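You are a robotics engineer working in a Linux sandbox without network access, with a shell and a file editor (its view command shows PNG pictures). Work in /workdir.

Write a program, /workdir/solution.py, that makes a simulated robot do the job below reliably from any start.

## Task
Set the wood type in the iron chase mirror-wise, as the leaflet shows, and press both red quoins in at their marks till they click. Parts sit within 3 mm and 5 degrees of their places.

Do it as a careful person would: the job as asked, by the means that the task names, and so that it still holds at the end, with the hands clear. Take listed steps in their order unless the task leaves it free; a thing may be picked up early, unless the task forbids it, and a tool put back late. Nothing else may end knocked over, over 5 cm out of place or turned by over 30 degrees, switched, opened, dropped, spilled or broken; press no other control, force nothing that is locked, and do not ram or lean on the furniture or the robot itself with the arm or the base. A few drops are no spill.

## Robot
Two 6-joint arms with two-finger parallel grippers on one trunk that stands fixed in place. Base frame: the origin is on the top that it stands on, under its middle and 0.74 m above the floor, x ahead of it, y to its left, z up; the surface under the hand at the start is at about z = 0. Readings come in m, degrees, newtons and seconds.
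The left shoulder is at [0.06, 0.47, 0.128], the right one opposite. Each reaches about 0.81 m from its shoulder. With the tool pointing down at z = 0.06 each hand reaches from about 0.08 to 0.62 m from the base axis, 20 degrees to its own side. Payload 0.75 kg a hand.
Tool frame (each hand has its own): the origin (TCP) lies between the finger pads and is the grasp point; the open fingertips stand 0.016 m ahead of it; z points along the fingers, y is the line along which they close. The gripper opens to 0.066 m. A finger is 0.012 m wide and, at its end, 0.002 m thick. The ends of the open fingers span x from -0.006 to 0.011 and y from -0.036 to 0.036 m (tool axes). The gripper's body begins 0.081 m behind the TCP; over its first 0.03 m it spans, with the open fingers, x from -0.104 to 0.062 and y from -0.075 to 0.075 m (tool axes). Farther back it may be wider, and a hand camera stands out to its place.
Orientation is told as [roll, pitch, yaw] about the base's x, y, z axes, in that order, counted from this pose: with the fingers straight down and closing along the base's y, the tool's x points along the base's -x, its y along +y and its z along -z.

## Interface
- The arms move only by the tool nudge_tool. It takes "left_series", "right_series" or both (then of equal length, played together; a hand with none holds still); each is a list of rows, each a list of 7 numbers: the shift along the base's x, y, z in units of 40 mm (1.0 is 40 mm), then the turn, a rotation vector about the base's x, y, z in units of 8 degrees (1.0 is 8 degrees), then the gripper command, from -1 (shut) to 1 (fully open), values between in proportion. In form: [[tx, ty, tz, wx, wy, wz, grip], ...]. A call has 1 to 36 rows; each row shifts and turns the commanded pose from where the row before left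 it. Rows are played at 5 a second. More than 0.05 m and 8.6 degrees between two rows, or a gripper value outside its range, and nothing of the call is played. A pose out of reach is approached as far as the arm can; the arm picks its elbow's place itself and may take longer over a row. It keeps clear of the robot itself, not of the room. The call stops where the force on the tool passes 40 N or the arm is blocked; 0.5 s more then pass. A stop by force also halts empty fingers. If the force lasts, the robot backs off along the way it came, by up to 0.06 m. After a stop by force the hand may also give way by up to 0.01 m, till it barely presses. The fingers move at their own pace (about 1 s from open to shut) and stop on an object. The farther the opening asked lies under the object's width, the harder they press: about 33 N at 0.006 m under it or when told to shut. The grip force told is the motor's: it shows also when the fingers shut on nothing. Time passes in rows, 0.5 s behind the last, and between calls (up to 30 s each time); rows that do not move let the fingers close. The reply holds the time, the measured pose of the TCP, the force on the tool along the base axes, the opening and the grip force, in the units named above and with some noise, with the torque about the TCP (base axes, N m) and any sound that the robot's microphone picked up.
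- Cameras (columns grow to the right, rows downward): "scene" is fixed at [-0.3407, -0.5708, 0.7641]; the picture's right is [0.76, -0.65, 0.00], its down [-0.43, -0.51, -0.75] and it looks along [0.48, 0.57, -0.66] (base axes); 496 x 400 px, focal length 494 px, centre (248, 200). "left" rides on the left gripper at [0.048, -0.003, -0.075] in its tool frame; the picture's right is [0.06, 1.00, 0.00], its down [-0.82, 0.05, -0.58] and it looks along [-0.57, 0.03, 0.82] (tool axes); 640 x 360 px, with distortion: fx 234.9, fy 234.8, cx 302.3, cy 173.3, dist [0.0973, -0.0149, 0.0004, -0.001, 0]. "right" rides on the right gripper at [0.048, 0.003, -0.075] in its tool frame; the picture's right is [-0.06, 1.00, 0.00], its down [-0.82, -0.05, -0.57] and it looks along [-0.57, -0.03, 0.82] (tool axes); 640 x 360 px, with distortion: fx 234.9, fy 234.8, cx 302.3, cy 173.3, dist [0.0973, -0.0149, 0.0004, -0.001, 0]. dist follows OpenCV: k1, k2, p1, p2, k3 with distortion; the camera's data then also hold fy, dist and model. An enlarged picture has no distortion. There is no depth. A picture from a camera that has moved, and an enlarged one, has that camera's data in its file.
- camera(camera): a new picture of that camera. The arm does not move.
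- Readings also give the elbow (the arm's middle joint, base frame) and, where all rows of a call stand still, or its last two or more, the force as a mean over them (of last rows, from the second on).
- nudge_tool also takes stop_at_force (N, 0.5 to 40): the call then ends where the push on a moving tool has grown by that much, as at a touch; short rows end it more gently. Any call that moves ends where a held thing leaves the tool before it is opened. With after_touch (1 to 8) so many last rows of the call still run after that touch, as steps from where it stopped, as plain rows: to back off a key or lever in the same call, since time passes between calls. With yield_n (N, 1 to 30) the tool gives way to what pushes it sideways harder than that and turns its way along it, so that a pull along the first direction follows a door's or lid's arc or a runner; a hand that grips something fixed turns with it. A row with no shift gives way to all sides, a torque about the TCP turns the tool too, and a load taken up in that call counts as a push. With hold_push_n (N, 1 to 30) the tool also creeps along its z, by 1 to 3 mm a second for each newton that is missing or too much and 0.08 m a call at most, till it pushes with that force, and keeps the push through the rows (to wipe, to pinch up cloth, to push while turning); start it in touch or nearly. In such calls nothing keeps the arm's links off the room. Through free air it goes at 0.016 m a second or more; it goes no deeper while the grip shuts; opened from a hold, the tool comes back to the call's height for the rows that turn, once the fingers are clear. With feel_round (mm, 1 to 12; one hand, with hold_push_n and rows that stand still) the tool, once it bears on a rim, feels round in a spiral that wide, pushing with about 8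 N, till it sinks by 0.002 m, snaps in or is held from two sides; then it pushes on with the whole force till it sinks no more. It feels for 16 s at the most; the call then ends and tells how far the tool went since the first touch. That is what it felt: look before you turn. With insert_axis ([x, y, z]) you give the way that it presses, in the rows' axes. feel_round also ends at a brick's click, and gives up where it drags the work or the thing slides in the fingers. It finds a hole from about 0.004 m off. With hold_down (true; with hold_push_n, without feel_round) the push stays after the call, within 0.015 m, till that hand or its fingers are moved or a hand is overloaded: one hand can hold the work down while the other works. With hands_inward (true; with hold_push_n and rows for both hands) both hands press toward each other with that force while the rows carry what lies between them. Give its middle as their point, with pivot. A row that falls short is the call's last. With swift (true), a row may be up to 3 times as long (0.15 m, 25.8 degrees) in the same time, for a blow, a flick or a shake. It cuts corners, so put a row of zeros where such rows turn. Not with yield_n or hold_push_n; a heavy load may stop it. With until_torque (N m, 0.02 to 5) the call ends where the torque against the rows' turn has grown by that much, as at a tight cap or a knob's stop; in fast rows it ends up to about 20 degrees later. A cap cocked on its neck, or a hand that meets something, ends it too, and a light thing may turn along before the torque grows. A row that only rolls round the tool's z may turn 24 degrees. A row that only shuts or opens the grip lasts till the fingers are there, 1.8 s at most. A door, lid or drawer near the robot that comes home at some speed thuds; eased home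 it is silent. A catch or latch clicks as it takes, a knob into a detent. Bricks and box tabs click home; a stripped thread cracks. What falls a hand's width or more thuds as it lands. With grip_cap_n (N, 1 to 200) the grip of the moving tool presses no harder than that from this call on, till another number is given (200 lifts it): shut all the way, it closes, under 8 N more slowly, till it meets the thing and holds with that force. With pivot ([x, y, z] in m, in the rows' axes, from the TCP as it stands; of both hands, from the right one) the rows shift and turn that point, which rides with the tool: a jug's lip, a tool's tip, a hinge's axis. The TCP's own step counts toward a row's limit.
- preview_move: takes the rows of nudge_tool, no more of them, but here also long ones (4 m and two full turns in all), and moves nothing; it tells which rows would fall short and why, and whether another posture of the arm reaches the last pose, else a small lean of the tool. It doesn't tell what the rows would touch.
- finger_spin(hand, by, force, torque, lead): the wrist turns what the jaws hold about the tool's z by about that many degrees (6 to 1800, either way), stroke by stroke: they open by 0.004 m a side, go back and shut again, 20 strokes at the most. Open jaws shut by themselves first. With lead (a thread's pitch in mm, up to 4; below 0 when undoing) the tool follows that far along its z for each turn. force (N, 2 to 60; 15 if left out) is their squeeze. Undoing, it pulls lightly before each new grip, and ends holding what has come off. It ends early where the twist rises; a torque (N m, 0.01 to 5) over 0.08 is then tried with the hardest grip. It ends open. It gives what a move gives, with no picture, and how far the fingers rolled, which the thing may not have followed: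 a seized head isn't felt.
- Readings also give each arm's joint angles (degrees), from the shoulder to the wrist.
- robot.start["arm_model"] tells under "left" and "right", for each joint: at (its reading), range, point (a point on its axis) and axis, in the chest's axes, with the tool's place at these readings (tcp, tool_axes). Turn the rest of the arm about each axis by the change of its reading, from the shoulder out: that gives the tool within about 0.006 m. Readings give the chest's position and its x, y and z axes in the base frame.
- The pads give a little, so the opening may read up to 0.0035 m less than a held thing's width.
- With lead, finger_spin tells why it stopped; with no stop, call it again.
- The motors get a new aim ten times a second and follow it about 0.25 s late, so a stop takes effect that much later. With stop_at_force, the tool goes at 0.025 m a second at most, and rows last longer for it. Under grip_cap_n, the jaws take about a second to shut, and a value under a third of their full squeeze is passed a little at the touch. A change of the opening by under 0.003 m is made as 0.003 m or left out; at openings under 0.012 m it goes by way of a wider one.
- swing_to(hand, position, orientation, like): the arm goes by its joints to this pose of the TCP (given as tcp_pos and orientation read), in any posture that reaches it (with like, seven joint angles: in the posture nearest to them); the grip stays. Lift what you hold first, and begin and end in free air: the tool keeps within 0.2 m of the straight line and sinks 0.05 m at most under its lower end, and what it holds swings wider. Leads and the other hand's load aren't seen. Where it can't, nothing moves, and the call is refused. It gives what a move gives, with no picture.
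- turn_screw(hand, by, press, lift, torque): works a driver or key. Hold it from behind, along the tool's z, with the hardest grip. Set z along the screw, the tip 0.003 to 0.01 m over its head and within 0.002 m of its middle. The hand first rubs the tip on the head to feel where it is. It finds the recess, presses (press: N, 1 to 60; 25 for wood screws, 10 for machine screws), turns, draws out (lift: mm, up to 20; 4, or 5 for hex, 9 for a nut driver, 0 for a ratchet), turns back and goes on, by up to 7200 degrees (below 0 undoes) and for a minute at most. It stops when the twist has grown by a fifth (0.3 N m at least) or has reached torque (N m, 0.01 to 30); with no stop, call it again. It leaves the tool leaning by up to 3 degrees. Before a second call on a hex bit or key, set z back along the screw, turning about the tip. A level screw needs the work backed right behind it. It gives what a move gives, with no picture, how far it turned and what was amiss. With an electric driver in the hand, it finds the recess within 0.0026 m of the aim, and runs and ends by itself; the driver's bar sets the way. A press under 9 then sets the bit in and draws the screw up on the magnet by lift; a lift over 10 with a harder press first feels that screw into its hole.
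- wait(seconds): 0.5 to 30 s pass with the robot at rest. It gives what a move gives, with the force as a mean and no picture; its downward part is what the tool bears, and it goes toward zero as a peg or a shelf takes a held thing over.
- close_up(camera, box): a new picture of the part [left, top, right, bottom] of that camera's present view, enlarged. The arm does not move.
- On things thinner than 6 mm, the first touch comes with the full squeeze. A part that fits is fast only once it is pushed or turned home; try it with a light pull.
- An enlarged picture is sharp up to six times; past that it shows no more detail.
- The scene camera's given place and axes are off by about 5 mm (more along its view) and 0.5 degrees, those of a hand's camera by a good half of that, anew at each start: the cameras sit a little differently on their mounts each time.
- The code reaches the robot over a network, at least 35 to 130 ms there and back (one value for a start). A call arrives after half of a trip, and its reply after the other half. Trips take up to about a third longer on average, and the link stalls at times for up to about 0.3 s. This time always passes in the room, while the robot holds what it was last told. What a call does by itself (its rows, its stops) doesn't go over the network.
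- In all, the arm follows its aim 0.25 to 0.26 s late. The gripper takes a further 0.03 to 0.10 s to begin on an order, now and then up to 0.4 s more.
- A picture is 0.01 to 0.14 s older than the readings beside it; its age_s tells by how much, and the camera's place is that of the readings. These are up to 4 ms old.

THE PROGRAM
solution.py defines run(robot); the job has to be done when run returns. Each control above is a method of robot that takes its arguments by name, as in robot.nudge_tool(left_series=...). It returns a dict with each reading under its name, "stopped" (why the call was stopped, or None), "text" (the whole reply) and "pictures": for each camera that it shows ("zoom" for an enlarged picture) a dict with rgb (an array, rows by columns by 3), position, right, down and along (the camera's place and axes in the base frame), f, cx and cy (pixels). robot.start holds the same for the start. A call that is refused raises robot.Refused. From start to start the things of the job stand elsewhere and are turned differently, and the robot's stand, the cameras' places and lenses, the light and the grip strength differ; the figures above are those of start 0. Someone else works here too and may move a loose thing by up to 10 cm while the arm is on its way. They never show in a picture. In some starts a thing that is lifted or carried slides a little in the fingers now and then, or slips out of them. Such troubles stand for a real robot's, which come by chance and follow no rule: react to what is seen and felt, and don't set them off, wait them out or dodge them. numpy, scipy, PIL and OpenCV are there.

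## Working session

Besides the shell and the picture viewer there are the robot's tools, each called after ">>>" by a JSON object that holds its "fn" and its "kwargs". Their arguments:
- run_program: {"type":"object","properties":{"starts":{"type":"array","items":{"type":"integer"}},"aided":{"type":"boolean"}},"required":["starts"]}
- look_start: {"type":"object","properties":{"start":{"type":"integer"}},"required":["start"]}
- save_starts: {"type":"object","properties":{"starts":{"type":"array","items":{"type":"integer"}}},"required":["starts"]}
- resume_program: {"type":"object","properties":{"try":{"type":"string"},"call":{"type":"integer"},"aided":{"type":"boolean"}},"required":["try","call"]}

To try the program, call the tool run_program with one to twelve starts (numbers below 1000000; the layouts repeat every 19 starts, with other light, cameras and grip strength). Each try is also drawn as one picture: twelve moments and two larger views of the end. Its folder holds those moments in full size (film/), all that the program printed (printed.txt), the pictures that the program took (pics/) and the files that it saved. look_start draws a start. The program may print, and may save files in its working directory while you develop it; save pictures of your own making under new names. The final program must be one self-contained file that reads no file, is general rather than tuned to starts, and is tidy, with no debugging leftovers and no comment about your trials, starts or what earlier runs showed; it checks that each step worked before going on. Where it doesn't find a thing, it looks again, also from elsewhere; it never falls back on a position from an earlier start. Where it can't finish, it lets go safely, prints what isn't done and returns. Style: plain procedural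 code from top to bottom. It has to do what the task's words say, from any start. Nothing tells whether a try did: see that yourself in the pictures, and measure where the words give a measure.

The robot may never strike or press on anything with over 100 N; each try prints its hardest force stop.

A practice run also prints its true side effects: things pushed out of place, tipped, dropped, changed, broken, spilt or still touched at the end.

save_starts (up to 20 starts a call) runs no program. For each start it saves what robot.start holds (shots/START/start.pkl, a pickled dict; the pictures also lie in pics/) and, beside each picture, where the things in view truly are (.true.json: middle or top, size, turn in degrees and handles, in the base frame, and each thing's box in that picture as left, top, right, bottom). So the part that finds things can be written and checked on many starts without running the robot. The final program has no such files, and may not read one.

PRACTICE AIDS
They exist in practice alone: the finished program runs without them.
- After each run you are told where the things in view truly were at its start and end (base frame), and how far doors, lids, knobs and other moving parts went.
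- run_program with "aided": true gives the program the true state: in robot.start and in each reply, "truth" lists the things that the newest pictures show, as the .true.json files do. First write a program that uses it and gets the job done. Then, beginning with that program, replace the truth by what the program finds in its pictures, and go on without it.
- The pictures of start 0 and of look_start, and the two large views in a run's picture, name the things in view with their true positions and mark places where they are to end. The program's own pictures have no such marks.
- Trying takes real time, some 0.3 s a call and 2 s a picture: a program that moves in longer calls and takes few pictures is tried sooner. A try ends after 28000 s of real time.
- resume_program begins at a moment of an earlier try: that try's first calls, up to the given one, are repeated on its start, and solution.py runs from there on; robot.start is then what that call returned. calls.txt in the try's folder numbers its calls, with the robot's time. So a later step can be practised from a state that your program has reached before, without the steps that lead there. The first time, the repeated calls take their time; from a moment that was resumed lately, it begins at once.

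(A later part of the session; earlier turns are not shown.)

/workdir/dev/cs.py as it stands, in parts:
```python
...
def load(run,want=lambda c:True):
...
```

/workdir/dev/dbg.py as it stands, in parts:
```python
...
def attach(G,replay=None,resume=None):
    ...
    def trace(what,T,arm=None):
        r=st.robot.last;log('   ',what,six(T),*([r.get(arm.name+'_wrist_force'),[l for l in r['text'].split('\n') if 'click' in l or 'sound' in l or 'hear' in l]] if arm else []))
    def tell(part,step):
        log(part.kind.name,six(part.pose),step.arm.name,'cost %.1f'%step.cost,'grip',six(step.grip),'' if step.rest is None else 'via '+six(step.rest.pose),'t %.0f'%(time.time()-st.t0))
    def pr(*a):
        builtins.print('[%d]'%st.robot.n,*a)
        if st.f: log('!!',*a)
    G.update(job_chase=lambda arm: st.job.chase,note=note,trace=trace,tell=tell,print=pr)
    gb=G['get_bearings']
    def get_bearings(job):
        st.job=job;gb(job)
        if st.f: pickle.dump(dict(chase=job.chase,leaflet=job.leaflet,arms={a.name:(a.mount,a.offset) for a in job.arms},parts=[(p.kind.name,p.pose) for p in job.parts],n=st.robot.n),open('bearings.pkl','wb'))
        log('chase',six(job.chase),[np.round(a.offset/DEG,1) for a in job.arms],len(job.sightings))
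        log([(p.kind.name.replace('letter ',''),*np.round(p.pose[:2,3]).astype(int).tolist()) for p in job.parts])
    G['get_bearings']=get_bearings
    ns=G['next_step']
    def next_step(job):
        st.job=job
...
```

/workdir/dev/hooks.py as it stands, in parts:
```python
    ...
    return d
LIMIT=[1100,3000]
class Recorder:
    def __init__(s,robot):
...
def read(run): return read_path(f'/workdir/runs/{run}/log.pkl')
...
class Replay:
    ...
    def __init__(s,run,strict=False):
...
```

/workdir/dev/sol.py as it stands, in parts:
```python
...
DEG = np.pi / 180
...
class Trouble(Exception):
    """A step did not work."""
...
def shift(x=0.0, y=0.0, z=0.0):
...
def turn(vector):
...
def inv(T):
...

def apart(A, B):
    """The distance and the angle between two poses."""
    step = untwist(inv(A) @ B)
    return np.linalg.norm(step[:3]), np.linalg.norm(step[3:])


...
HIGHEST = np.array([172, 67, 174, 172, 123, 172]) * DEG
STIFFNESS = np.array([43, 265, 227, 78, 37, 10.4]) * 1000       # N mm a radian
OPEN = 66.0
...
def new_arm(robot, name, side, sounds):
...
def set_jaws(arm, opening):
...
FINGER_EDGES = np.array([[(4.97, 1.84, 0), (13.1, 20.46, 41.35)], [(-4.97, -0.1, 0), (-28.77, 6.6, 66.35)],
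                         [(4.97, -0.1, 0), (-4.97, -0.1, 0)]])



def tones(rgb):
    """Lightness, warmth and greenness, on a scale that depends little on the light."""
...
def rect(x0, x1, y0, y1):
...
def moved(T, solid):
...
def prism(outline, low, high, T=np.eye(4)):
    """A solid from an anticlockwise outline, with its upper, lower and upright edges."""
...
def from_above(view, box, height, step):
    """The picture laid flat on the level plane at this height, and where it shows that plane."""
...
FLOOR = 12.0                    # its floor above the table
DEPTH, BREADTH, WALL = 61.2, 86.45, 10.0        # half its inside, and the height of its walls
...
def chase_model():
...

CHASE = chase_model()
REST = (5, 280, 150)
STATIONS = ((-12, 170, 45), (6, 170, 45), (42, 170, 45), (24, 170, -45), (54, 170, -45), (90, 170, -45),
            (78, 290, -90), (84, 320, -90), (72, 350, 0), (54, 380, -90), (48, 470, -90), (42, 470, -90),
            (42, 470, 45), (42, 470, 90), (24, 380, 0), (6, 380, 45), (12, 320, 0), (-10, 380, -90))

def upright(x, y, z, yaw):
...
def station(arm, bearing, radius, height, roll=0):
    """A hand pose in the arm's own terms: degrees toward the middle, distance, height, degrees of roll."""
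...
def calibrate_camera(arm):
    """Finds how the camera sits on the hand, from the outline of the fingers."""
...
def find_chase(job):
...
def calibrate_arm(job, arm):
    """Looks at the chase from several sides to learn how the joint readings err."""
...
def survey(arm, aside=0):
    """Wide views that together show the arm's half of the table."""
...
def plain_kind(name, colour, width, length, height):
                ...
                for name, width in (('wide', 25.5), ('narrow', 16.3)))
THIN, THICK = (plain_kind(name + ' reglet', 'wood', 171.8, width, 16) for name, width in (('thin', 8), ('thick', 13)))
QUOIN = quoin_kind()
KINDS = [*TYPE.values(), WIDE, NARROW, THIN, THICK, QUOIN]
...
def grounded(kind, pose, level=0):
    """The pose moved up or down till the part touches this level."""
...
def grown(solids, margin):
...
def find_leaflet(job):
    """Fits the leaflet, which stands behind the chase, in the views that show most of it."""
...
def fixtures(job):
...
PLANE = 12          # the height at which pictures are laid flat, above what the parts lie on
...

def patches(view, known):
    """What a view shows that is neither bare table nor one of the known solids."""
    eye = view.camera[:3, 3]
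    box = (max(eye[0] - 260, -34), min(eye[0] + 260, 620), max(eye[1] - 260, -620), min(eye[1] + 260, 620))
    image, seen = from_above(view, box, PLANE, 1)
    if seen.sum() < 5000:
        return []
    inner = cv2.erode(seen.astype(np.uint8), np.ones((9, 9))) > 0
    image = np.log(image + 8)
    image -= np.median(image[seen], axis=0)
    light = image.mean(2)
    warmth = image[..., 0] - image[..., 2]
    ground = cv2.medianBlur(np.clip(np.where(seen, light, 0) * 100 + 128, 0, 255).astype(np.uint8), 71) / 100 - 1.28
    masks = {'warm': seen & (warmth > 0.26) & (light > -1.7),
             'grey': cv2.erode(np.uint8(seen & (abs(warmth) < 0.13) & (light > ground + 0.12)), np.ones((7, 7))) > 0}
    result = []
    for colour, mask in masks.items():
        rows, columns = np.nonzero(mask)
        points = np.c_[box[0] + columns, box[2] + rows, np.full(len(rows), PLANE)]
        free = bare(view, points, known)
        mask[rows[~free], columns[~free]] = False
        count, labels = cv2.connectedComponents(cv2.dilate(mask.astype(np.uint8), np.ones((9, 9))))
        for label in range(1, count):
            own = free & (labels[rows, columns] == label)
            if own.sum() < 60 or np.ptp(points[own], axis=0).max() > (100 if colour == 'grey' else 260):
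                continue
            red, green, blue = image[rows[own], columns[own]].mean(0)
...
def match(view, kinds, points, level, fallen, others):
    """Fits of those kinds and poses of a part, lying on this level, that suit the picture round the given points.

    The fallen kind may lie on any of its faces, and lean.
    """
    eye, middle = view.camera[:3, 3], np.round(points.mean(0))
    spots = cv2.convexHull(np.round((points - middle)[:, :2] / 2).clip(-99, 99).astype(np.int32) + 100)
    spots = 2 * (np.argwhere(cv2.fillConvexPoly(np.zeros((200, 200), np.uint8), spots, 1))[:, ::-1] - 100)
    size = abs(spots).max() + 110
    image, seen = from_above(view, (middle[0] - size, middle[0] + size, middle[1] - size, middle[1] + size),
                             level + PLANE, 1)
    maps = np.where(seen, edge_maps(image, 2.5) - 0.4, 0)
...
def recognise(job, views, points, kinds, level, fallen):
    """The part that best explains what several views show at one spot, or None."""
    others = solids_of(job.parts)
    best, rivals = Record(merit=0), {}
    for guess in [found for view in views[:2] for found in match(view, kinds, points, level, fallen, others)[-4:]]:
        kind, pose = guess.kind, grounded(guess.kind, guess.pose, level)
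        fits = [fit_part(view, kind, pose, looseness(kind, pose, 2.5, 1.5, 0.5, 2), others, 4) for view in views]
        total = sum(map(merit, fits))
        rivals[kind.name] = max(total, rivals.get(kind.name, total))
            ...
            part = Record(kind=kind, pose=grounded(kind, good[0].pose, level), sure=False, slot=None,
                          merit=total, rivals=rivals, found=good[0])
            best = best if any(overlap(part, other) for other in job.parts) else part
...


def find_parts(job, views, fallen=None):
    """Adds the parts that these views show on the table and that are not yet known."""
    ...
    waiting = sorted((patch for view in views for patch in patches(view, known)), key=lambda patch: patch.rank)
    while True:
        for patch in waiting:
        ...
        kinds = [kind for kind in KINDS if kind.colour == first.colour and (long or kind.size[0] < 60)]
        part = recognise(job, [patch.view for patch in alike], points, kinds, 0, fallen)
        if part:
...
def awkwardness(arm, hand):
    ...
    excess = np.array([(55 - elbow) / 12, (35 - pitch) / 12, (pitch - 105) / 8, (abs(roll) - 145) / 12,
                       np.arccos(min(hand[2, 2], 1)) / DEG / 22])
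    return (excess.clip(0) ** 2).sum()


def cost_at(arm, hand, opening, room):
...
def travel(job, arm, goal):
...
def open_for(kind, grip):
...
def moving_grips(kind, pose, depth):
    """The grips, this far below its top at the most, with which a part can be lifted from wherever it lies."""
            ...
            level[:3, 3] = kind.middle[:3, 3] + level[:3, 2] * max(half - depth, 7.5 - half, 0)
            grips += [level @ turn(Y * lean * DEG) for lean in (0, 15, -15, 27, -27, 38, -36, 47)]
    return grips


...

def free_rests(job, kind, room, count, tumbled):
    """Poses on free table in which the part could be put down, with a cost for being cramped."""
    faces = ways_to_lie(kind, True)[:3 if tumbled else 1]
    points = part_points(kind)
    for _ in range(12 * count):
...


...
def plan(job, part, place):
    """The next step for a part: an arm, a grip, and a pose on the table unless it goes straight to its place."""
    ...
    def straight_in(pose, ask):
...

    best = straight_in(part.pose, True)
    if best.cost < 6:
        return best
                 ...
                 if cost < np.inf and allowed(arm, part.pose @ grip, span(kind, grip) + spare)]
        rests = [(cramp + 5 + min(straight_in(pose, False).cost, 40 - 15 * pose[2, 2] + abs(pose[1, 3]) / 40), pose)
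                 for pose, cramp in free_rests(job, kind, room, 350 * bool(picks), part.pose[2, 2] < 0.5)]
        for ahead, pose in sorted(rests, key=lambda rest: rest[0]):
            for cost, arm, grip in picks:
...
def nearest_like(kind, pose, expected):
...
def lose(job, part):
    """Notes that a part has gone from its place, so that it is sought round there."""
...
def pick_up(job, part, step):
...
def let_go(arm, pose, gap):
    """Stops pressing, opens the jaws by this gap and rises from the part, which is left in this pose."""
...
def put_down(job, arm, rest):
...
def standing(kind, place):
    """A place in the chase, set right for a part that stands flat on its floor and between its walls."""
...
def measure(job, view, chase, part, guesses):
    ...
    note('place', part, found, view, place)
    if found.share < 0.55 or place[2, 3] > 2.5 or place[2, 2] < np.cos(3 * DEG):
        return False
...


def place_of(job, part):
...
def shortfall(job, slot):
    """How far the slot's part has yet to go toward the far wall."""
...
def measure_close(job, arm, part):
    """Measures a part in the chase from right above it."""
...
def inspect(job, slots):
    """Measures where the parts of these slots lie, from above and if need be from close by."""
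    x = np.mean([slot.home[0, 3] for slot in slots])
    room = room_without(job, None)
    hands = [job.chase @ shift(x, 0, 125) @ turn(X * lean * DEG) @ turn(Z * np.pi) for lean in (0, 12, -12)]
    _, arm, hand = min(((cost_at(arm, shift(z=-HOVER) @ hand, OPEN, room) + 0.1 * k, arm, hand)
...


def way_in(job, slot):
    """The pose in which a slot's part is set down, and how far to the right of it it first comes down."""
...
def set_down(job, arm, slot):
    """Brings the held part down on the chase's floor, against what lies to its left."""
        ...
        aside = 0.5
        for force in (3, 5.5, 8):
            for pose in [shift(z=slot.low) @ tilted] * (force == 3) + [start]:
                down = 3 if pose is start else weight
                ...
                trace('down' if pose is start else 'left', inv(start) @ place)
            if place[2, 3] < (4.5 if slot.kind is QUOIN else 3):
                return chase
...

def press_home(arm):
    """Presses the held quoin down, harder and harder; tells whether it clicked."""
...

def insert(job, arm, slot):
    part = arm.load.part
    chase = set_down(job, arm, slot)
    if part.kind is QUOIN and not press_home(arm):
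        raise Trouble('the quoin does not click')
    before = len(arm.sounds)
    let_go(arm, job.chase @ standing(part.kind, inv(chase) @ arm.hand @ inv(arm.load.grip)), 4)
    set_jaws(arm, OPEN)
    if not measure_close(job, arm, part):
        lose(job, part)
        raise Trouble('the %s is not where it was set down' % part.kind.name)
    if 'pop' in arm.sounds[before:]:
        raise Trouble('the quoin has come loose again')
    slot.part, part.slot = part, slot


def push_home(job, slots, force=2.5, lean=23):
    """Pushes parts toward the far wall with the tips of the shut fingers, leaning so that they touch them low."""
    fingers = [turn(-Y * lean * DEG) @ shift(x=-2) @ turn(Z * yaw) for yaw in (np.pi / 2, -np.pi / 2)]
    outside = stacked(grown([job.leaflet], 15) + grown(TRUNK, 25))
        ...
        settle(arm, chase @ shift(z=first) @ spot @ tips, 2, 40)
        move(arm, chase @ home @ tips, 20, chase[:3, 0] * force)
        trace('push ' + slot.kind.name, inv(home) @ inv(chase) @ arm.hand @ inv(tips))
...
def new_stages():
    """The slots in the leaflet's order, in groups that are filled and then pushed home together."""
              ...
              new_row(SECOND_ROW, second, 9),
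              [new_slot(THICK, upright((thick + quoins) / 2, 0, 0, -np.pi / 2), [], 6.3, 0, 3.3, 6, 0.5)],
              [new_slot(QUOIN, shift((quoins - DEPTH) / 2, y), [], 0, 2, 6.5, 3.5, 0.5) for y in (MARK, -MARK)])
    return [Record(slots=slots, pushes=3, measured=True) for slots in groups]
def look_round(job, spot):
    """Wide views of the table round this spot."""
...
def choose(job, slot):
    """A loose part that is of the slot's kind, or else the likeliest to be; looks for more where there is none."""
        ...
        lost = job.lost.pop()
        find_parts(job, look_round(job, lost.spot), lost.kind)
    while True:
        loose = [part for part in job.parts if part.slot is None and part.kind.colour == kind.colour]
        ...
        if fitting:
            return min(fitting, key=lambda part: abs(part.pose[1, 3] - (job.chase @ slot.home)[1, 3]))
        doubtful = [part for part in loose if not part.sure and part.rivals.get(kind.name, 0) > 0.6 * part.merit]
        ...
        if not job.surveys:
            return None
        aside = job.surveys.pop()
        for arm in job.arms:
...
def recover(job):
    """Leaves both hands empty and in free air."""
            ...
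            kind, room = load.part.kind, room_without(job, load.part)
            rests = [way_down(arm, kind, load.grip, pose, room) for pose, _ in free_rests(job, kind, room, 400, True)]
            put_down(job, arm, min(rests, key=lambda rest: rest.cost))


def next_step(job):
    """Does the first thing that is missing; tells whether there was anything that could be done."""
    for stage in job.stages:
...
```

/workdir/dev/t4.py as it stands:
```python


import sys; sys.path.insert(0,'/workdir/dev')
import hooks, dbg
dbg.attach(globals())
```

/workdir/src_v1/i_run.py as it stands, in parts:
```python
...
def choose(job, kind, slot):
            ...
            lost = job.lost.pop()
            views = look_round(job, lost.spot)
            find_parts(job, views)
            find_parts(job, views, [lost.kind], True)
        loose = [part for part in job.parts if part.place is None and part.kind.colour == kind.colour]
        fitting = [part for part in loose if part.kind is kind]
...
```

```bash
cd /workdir && python3 - <<'E'
def sub(f,a,b,n=1):
    s=open(f).read();assert s.count(a)>=1,(f,a);open(f,'w').write(s.replace(a,b) if n==0 else s.replace(a,b,n))
def between(f,a,b,new):
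    s=open(f).read();i=s.index(a);j=s.index(b,i) if b else len(s);open(f,'w').write(s[:i]+new+s[j:])
sub('src/b_arm.py',"np.array([43, 265,","np.array([125, 265,")
sub('src/c_see.py',"(-4.97, -0.1, 0)]])\n\n\n\n","(-4.97, -0.1, 0)]])\n\n\n")
f='src/e_parts.py'
sub(f,'''THIN, THICK = (plain_kind(name + ' reglet', 'wood', 171.8, width, 16) for name, width in (('thin', 8), ('thick', 13)))''',
'''THIN, THICK = (plain_kind(name + ' reglet', 'wood', 171.8, width, 16)
               for name, width in (('thin', 8.4), ('thick', 12.6)))''')
sub(f,'''def patches(view, known):
    """What a view shows that is neither bare table nor one of the known solids."""''','''def patches(view, known, level):
    """What a view shows on this level that is neither bare ground nor one of the known solids."""''')
sub(f,"from_above(view, box, PLANE, 1)","from_above(view, box, level + PLANE, 1)")
sub(f,"np.full(len(rows), PLANE)]","np.full(len(rows), level + PLANE)]")
sub(f,'''    The fallen kind may lie on any of its faces, and lean.''','''    The fallen kind may lie on any of its faces.''')
sub(f,"merit=total, rivals=rivals, found=good[0])","merit=total, rivals=rivals)")
between(f,"def find_parts","    while True",'''def find_parts(job, views, fallen=None, level=0):
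    """Adds the parts, not yet known, that these views show on the table; or a fallen one on the chase's floor."""
    known = [moved(job.chase, solid) for solid in SURROUNDS] if level else grown(fixtures(job), 9)
    waiting = sorted((patch for view in views for patch in patches(view, known, level)
                      if not level or patch.colour == fallen.colour), key=lambda patch: patch.rank)
''')
sub(f,"points, kinds, 0, fallen)","points, [fallen] if level else kinds, level, fallen)")
s=open(f).read();open(f,'w').write(s.rstrip('\n')+'\n\n\n')
f='src/d_chase.py'
sub(f,"CHASE = chase_model()\n",'''CHASE = chase_model()
SURROUNDS = [prism(outline, 0, WALL)[0] for outline in (
    rect(DEPTH, 900, -900, 900), rect(-900, -DEPTH, -900, 900),
    rect(-900, 900, BREADTH, 900), rect(-900, 900, -900, -BREADTH))]
''')
f='src/f_plan.py'
sub(f,"(0, 15, -15, 27, -27, 38, -36, 47)","(0, 15, -15, -27, 38, -36, 47)")
between(f,"def free_rests","    points = part_points",'''def free_rests(job, kind, room, count, up):
    """Poses on free table in which a part could be put down, each with a cost for being cramped.

    The part either keeps this one of its directions up, or is turned a quarter toward upright.
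    """
    faces = [turn(axis * np.pi / 2) for axis in (0 * X, X, -X, Y, -Y, 2 * Y)]
    now = max(faces, key=lambda face: face[2, :3] @ up)
    faces = [grounded(kind, face @ inv(kind.middle)) for face in faces
             if face is now or 0.5 < face[2, 2] - now[2, 2] < 1.5]
''')
sub(f,'''    best = straight_in(part.pose, True)
''','''    def outlook(pose):
        if pose[2, 2] > 0.98:
            return min(straight_in(pose, False).cost, 25 + abs(pose[1, 3]) / 40)
        righting = [cost_at(arm, pose @ grip, open_for(kind, grip), room) for grip in moving_grips(kind, pose, 13)
                    if tilt_of(grip) < tilt_of(pose) - 25 * DEG for arm in job.arms]
        return 32 - 20 * pose[2, 2] + min(righting + [18])

    best = straight_in(part.pose, True)
''')
sub(f,'''        rests = [(cramp + 5 + min(straight_in(pose, False).cost, 40 - 15 * pose[2, 2] + abs(pose[1, 3]) / 40), pose)
                 for pose, cramp in free_rests(job, kind, room, 350 * bool(picks), part.pose[2, 2] < 0.5)]
''','''        rests = [(cramp + 5 + outlook(pose), pose)
                 for pose, cramp in free_rests(job, kind, room, 400 * bool(picks), part.pose[2, :3])]
''')
sub(f,"np.arccos(min(hand[2, 2], 1)) / DEG / 22","tilt_of(hand) / DEG / 22")
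sub('src/a_head.py','''def apart(A, B):''','''def tilt_of(T):
    return np.arccos(np.clip(T[2, 2], -1, 1))


def apart(A, B):''')
f='src/h_set.py'
sub(f,"place[2, 2] < np.cos(3 * DEG)","tilt_of(place) > 3 * DEG")
sub(f,"for force in (3, 5.5, 8):\n            for pose in [shift(z=slot.low) @ tilted] * (force == 3) + [start]:","for force in (3.5, 6, 8.5):\n            for pose in [shift(z=slot.low) @ tilted] * (force < 4) + [start]:")
sub(f,"place[2, 3] < (4.5 if slot.kind is QUOIN else 3)","place[2, 3] < 4.5")
between(f,"def insert","def push_home",'''def insert(job, arm, slot):
    part = arm.load.part
    chase = set_down(job, arm, slot)
    if part.kind is QUOIN and not press_home(arm):
        raise Trouble('the quoin does not click')
    before = len(arm.sounds)
    let_go(arm, job.chase @ standing(part.kind, inv(chase) @ arm.hand @ inv(arm.load.grip)), 4)
    set_jaws(arm, OPEN)
    if 'pop' in arm.sounds[before:]:
        raise Trouble('the quoin has come loose again')
    if not measure_close(job, arm, part) and part.kind is not QUOIN:
        lose(job, part)
        raise Trouble('the %s is not where it was set down' % part.kind.name)
    slot.part, part.slot = part, slot


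''')
sub(f,"def push_home(job, slots, force=2.5, lean=23):","def push_home(job, slots):")
sub(f,"lean * DEG) @ shift(x=-2)","24 * DEG) @ shift(x=-2)")
sub(f,"chase[:3, 0] * force)","chase[:3, 0] * 4.5)")
sub(f,"leaning so that they touch them low","leaning so that they lie flat on them")
f='src/i_run.py'
sub(f,"6.3, 0, 3.3, 6, 0.5)","6.3, 0, 3.3, 6, 1)")
sub(f,"6.5, 3.5, 0.5)","6.5, 3.5, 1)")
sub(f,'''        find_parts(job, look_round(job, lost.spot), lost.kind)
''','''        views = look_round(job, lost.spot)
        for level in (0, FLOOR):
            find_parts(job, views, lost.kind, level)
''')
sub(f,"key=lambda part: abs(part.pose[1, 3] - (job.chase @ slot.home)[1, 3]))","key=lambda part: apart(part.pose, job.chase @ slot.home)[0])")
sub(f,"for pose, _ in free_rests(job, kind, room, 400, True)]\n            put_down(job, arm, min(rests, key=lambda rest: rest.cost))",'''for pose, _ in
                     free_rests(job, kind, room, 400, load.grip[:3, 2])]
            rest = min(rests, key=lambda rest: rest.cost)
            if rest.cost == np.inf:
                raise Trouble('there is no room to put the %s down' % kind.name)
            put_down(job, arm, rest)''')
between(f,"def next_step",None,'''def stands_ready(job, part, slot):
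    """Whether a loose part already stands in the chase as it would after being set down there."""
    place = nearest_like(part.kind, place_of(job, part), slot.home)
    x, y, z = (place - slot.home)[:3, 3]
    return -slot.short - 9 < x < 3 and abs(y) < 10 and abs(z) < 3 and apart(place, slot.home)[1] < 10 * DEG


def fill(job, slot):
    """Brings a part for this slot one step nearer to it."""
    part = choose(job, slot)
    if part.kind is not QUOIN and stands_ready(job, part, slot):
        part.pose = job.chase @ standing(part.kind, nearest_like(part.kind, place_of(job, part), slot.home))
        slot.part, part.slot = part, slot
        inspect(job, [slot])
        return
    step = plan(job, part, way_in(job, slot)[0])
    tell(part, step)
    part.pose = part.pose @ step.half
    pick_up(job, part, step)
    if step.rest:
        put_down(job, step.arm, step.rest)
    else:
        insert(job, step.arm, slot)


def next_step(job):
    """Does the first thing that is missing; tells whether there was any that is still worth trying."""
    for stage in job.stages:
        for slot in stage.slots:
            if slot.part is None:
                slot.tries += 1
                if slot.tries <= 12:
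                    fill(job, slot)
                return slot.tries <= 12
        if not stage.measured:
            inspect(job, stage.slots)
            stage.measured = True
            return True
        short = [slot for slot in stage.slots if slot.kind is not QUOIN and shortfall(job, slot) > 2]
        if short and stage.pushes:
            stage.measured, stage.pushes = False, stage.pushes - 1
            push_home(job, stage.slots[-1:] if stage.slots[-1].kind is THIN else short)
            for slot in short:
                slot.part.pose = shift(*job.chase[:3, 0] * shortfall(job, slot)) @ slot.part.pose
            return True
    return False


def get_bearings(job):
    """Finds the chase, the leaflet and the parts, and how the cameras and the joints err."""
    for arm in job.arms:
        calibrate_camera(arm)
    for aside in (0, 8, -8):
        for arm in job.arms:
            job.views += survey(arm, aside)
        if find_chase(job):
            break
    else:
        raise Trouble('the chase is not to be seen')
    for arm in job.arms:
        calibrate_arm(job, arm)
    find_leaflet(job)
    find_parts(job, job.views)


def set_forme(job):
    """Works on while there is something to do; after any trouble it empties its hands and takes stock anew."""
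    for _ in range(120):
        try:
            recover(job)
            if not next_step(job):
                return
        except Trouble as trouble:
            job.trouble = trouble


def wind_up(job):
    """Empties the hands, takes a last look at the forme and draws the arms back."""
    for _ in range(3):
        try:
            recover(job)
            for stage in job.stages:
                inspect(job, [slot for slot in stage.slots if slot.part])
            for arm in job.arms:
                travel(job, arm, station(arm, *REST))
            return
        except Trouble as trouble:
            job.trouble = trouble


def faults(job):
    """What the forme still lacks."""
    result = []
    for slot in (slot for stage in job.stages for slot in stage.slots):
        distance, angle = apart(place_of(job, slot.part), slot.home) if slot.part else (np.inf, 0)
        if distance > 3 or angle > 5 * DEG:
            result.append('the %s is not in its place' % slot.kind.name)
    locked = job.sounds.count('snap') - job.sounds.count('pop')
    return result + ['%d of the 2 quoins clicked home' % locked] * (locked < 2)


def run(robot):
    sounds = []
    job = Record(arms=[new_arm(robot, 'left', 1, sounds), new_arm(robot, 'right', -1, sounds)], sounds=sounds,
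                 views=[], sightings=[], parts=[], lost=[], stages=new_stages(), surveys=[-5, 5],
                 dice=np.random.default_rng(0), trouble=None)
    try:
        get_bearings(job)
    except Trouble as trouble:
        print('Not done, no part is set: %s.' % trouble)
        return
    set_forme(job)
    wind_up(job)
    if faults(job):
        print('Not done: %s. The last trouble: %s.' % ('; '.join(faults(job)), job.trouble))
    else:
        print('The forme is set, and both quoins have clicked home.')
''')
sub(f,"            return None\n","            raise Trouble('the %s is nowhere to be seen' % kind.name)\n")
sub('src/h_set.py','''close by."""
    x = np.mean''','''close by."""
    if not slots:
        return
    x = np.mean''')
f='dev/dbg.py'
sub(f,"    gb=G['get_bearings']\n","    def tinit(s,*a): Exception.__init__(s,*a);pr('Trouble:',*a)\n    G['Trouble'].__init__=tinit\n    gb=G['get_bearings']\n")
E
cat > dev/build.sh <<'E'
#!/bin/bash
# build.sh [tail file]: joins the sources; with a tail file the result is a development build
cd /workdir; cat src/[a-y]_*.py > dev/sol.py
if [ -n "$1" ]; then cat dev/sol.py $1 > solution.py; else grep -vE '^\s+(note|trace|tell)\(' dev/sol.py > solution.py; fi
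python3 -m py_compile solution.py
E
dev/build.sh dev/t4.py; cat dev/p3.py
```

```text
from sv import *
from multiprocessing import Pool
def one(run):
    job=load(run);job.parts=[];S.allowed=lambda arm,hand,o:S.trunk_room(hand,o)>25
    for o in job.truth:
        k=kind_of(o['name']);pose=S.upright(*np.array(o['centre'][:2])*1000,0,o['yaw']*S.DEG)
        if k is S.QUOIN:
            if 'quoin' not in o['name']: continue
            pose=pose@S.turn(S.Z*np.pi/2)@S.ways_to_lie(k,False)[1]
        job.parts.append(S.Record(kind=k,pose=pose,slot=None))
    rng=np.random.default_rng(1);out=[];slots=[s for st in S.new_stages() for s in st.slots]
    for part in job.parts:
        k=part.kind;sl=[s for s in slots if s.kind is k]
        if not sl: continue
        p0=part.pose;ways=S.ways_to_lie(k,True);w=rng.integers(1,len(ways))
        if k.size[0]>60: w=2
        part.pose=S.upright(*S.middle_of(k,p0)[:2],0,rng.uniform(-3,3) if k.size[0]<60 else S.heading(p0))@ways[w];t=time.time();res=''
        for i in range(5):
            try: st=S.plan(job,part,sl[0].home)
            except S.Trouble: res+='X';break
            res+=st.arm.name[0]+'%.0f'%st.cost
            if st.rest is None: break
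            part.pose=st.rest.pose
        out.append('%s/%d %s'%(k.name.replace('letter ','')[:5],w,res));part.pose=p0
    return run[9:]+' '+'; '.join(out)
if __name__=='__main__':
    with Pool(2) as P:
        for s in P.imap(one,RUNS[:4]): print(s,flush=True)
```

```bash
cd /workdir/dev && grep -n "new_arm" *.py | grep -v "^old\|^sol" | cut -c1-160; sed -i "s/S.new_arm(rb,\([^)]*\))/S.new_arm(rb,\1,[])/" sv.py; grep -n new_arm sv.py; time timeout 560 python3 p3.py
```

```text
cs.py:10:        arm=S.new_arm(rb,c["arm"],1 if c["arm"]=="left" else -1,[]);arm.mount=c['mount'];arm.width=c['width']
sv.py:11:    arms={n:S.new_arm(rb,n,s) for n,s in(('left',1),('right',-1))}
t1.py:4:    job = Record(arms=[new_arm(robot,'left',1), new_arm(robot,'right',-1)], sightings=[])
t2.py:4:    job = Record(arms=[new_arm(robot,'left',1), new_arm(robot,'right',-1)], sightings=[])
t3.py:7:    arms=[new_arm(robot,'left',1), new_arm(robot,'right',-1)]
11:    arms={n:S.new_arm(rb,n,s,[]) for n,s in(('left',1),('right',-1))}
2 P/3 r46r13r0; O/2 l16r0; T/5 r13r0; S/5 l13l0; wide /1 l39l13l0; &/5 l13l0; thin /2 l55l55l55l55l55; P/1 l39l13r0; R/5 r13r0; I/2 l13l0; N/1 r13r0; S/2 r13l0; narro/1 l39l14l0; thick/2 r55r55r55r55r55; quoin/2 r39r13r0; quoin/1 r13r0; T/3 l47l13r0
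3 P/3 l46l13r0; O/2 r13r0; T/5 r13r0; S/5 l13l0; wide /1 l16l0; &/5 l13l0; thin /2 l55l55l55l55l55; P/1 l39l13r0; I/3 r47r14r0; N/3 r46r13r0; T/1 l13r0; S/2 r13l0; narro/1 l14l0; thick/2 r55r55r55r55r55; quoin/2 l39l13l0; quoin/1 r13l0; R/3 r46r13r0
4 P/3 l47l13r0; O/2 l14r0; T/5 r39r13r0; S/5 l13l0; wide /1 l39l13l0; &/5 r13l0; thin /2 l55l55l55l55l55; P/1 l14r0; R/5 r39r13r0; I/2 l13l0; N/1 r13r0; T/2 l13l1; S/2 r39r13l0; narro/1 l14l0; thick/2 r55r55r55r55r55; quoin/3 r46r14r0
5 P/3 r46r13r0; O/2 l39l13l0; T/5 r19r1; S/5 l39l13l0; wide /1 l13l0; &/5 l13l0; thin /2 l55l55l55l55l55; P/1 l13r0; R/5 l13l0; I/2 l39l13l0; N/1 r39r13r1; T/2 l13l0; S/2 r13l0; narro/1 l16l0; thick/2 r55r55r55r55r55; quoin/3 l46l14l0; quoin/2 l13l0
real	0m43.848s
user	1m24.012s
sys	0m0.448s
```

```bash
cd /workdir && sed -i 's/LIMIT=\[1100,3000\]/LIMIT=[1400,9000]/' dev/hooks.py && dev/build.sh dev/t4.py; df -h /workdir | tail -1; du -sh runs
```

```text
/dev/vda        252G  5.6G   76G   7% /
4.0G	runs
```

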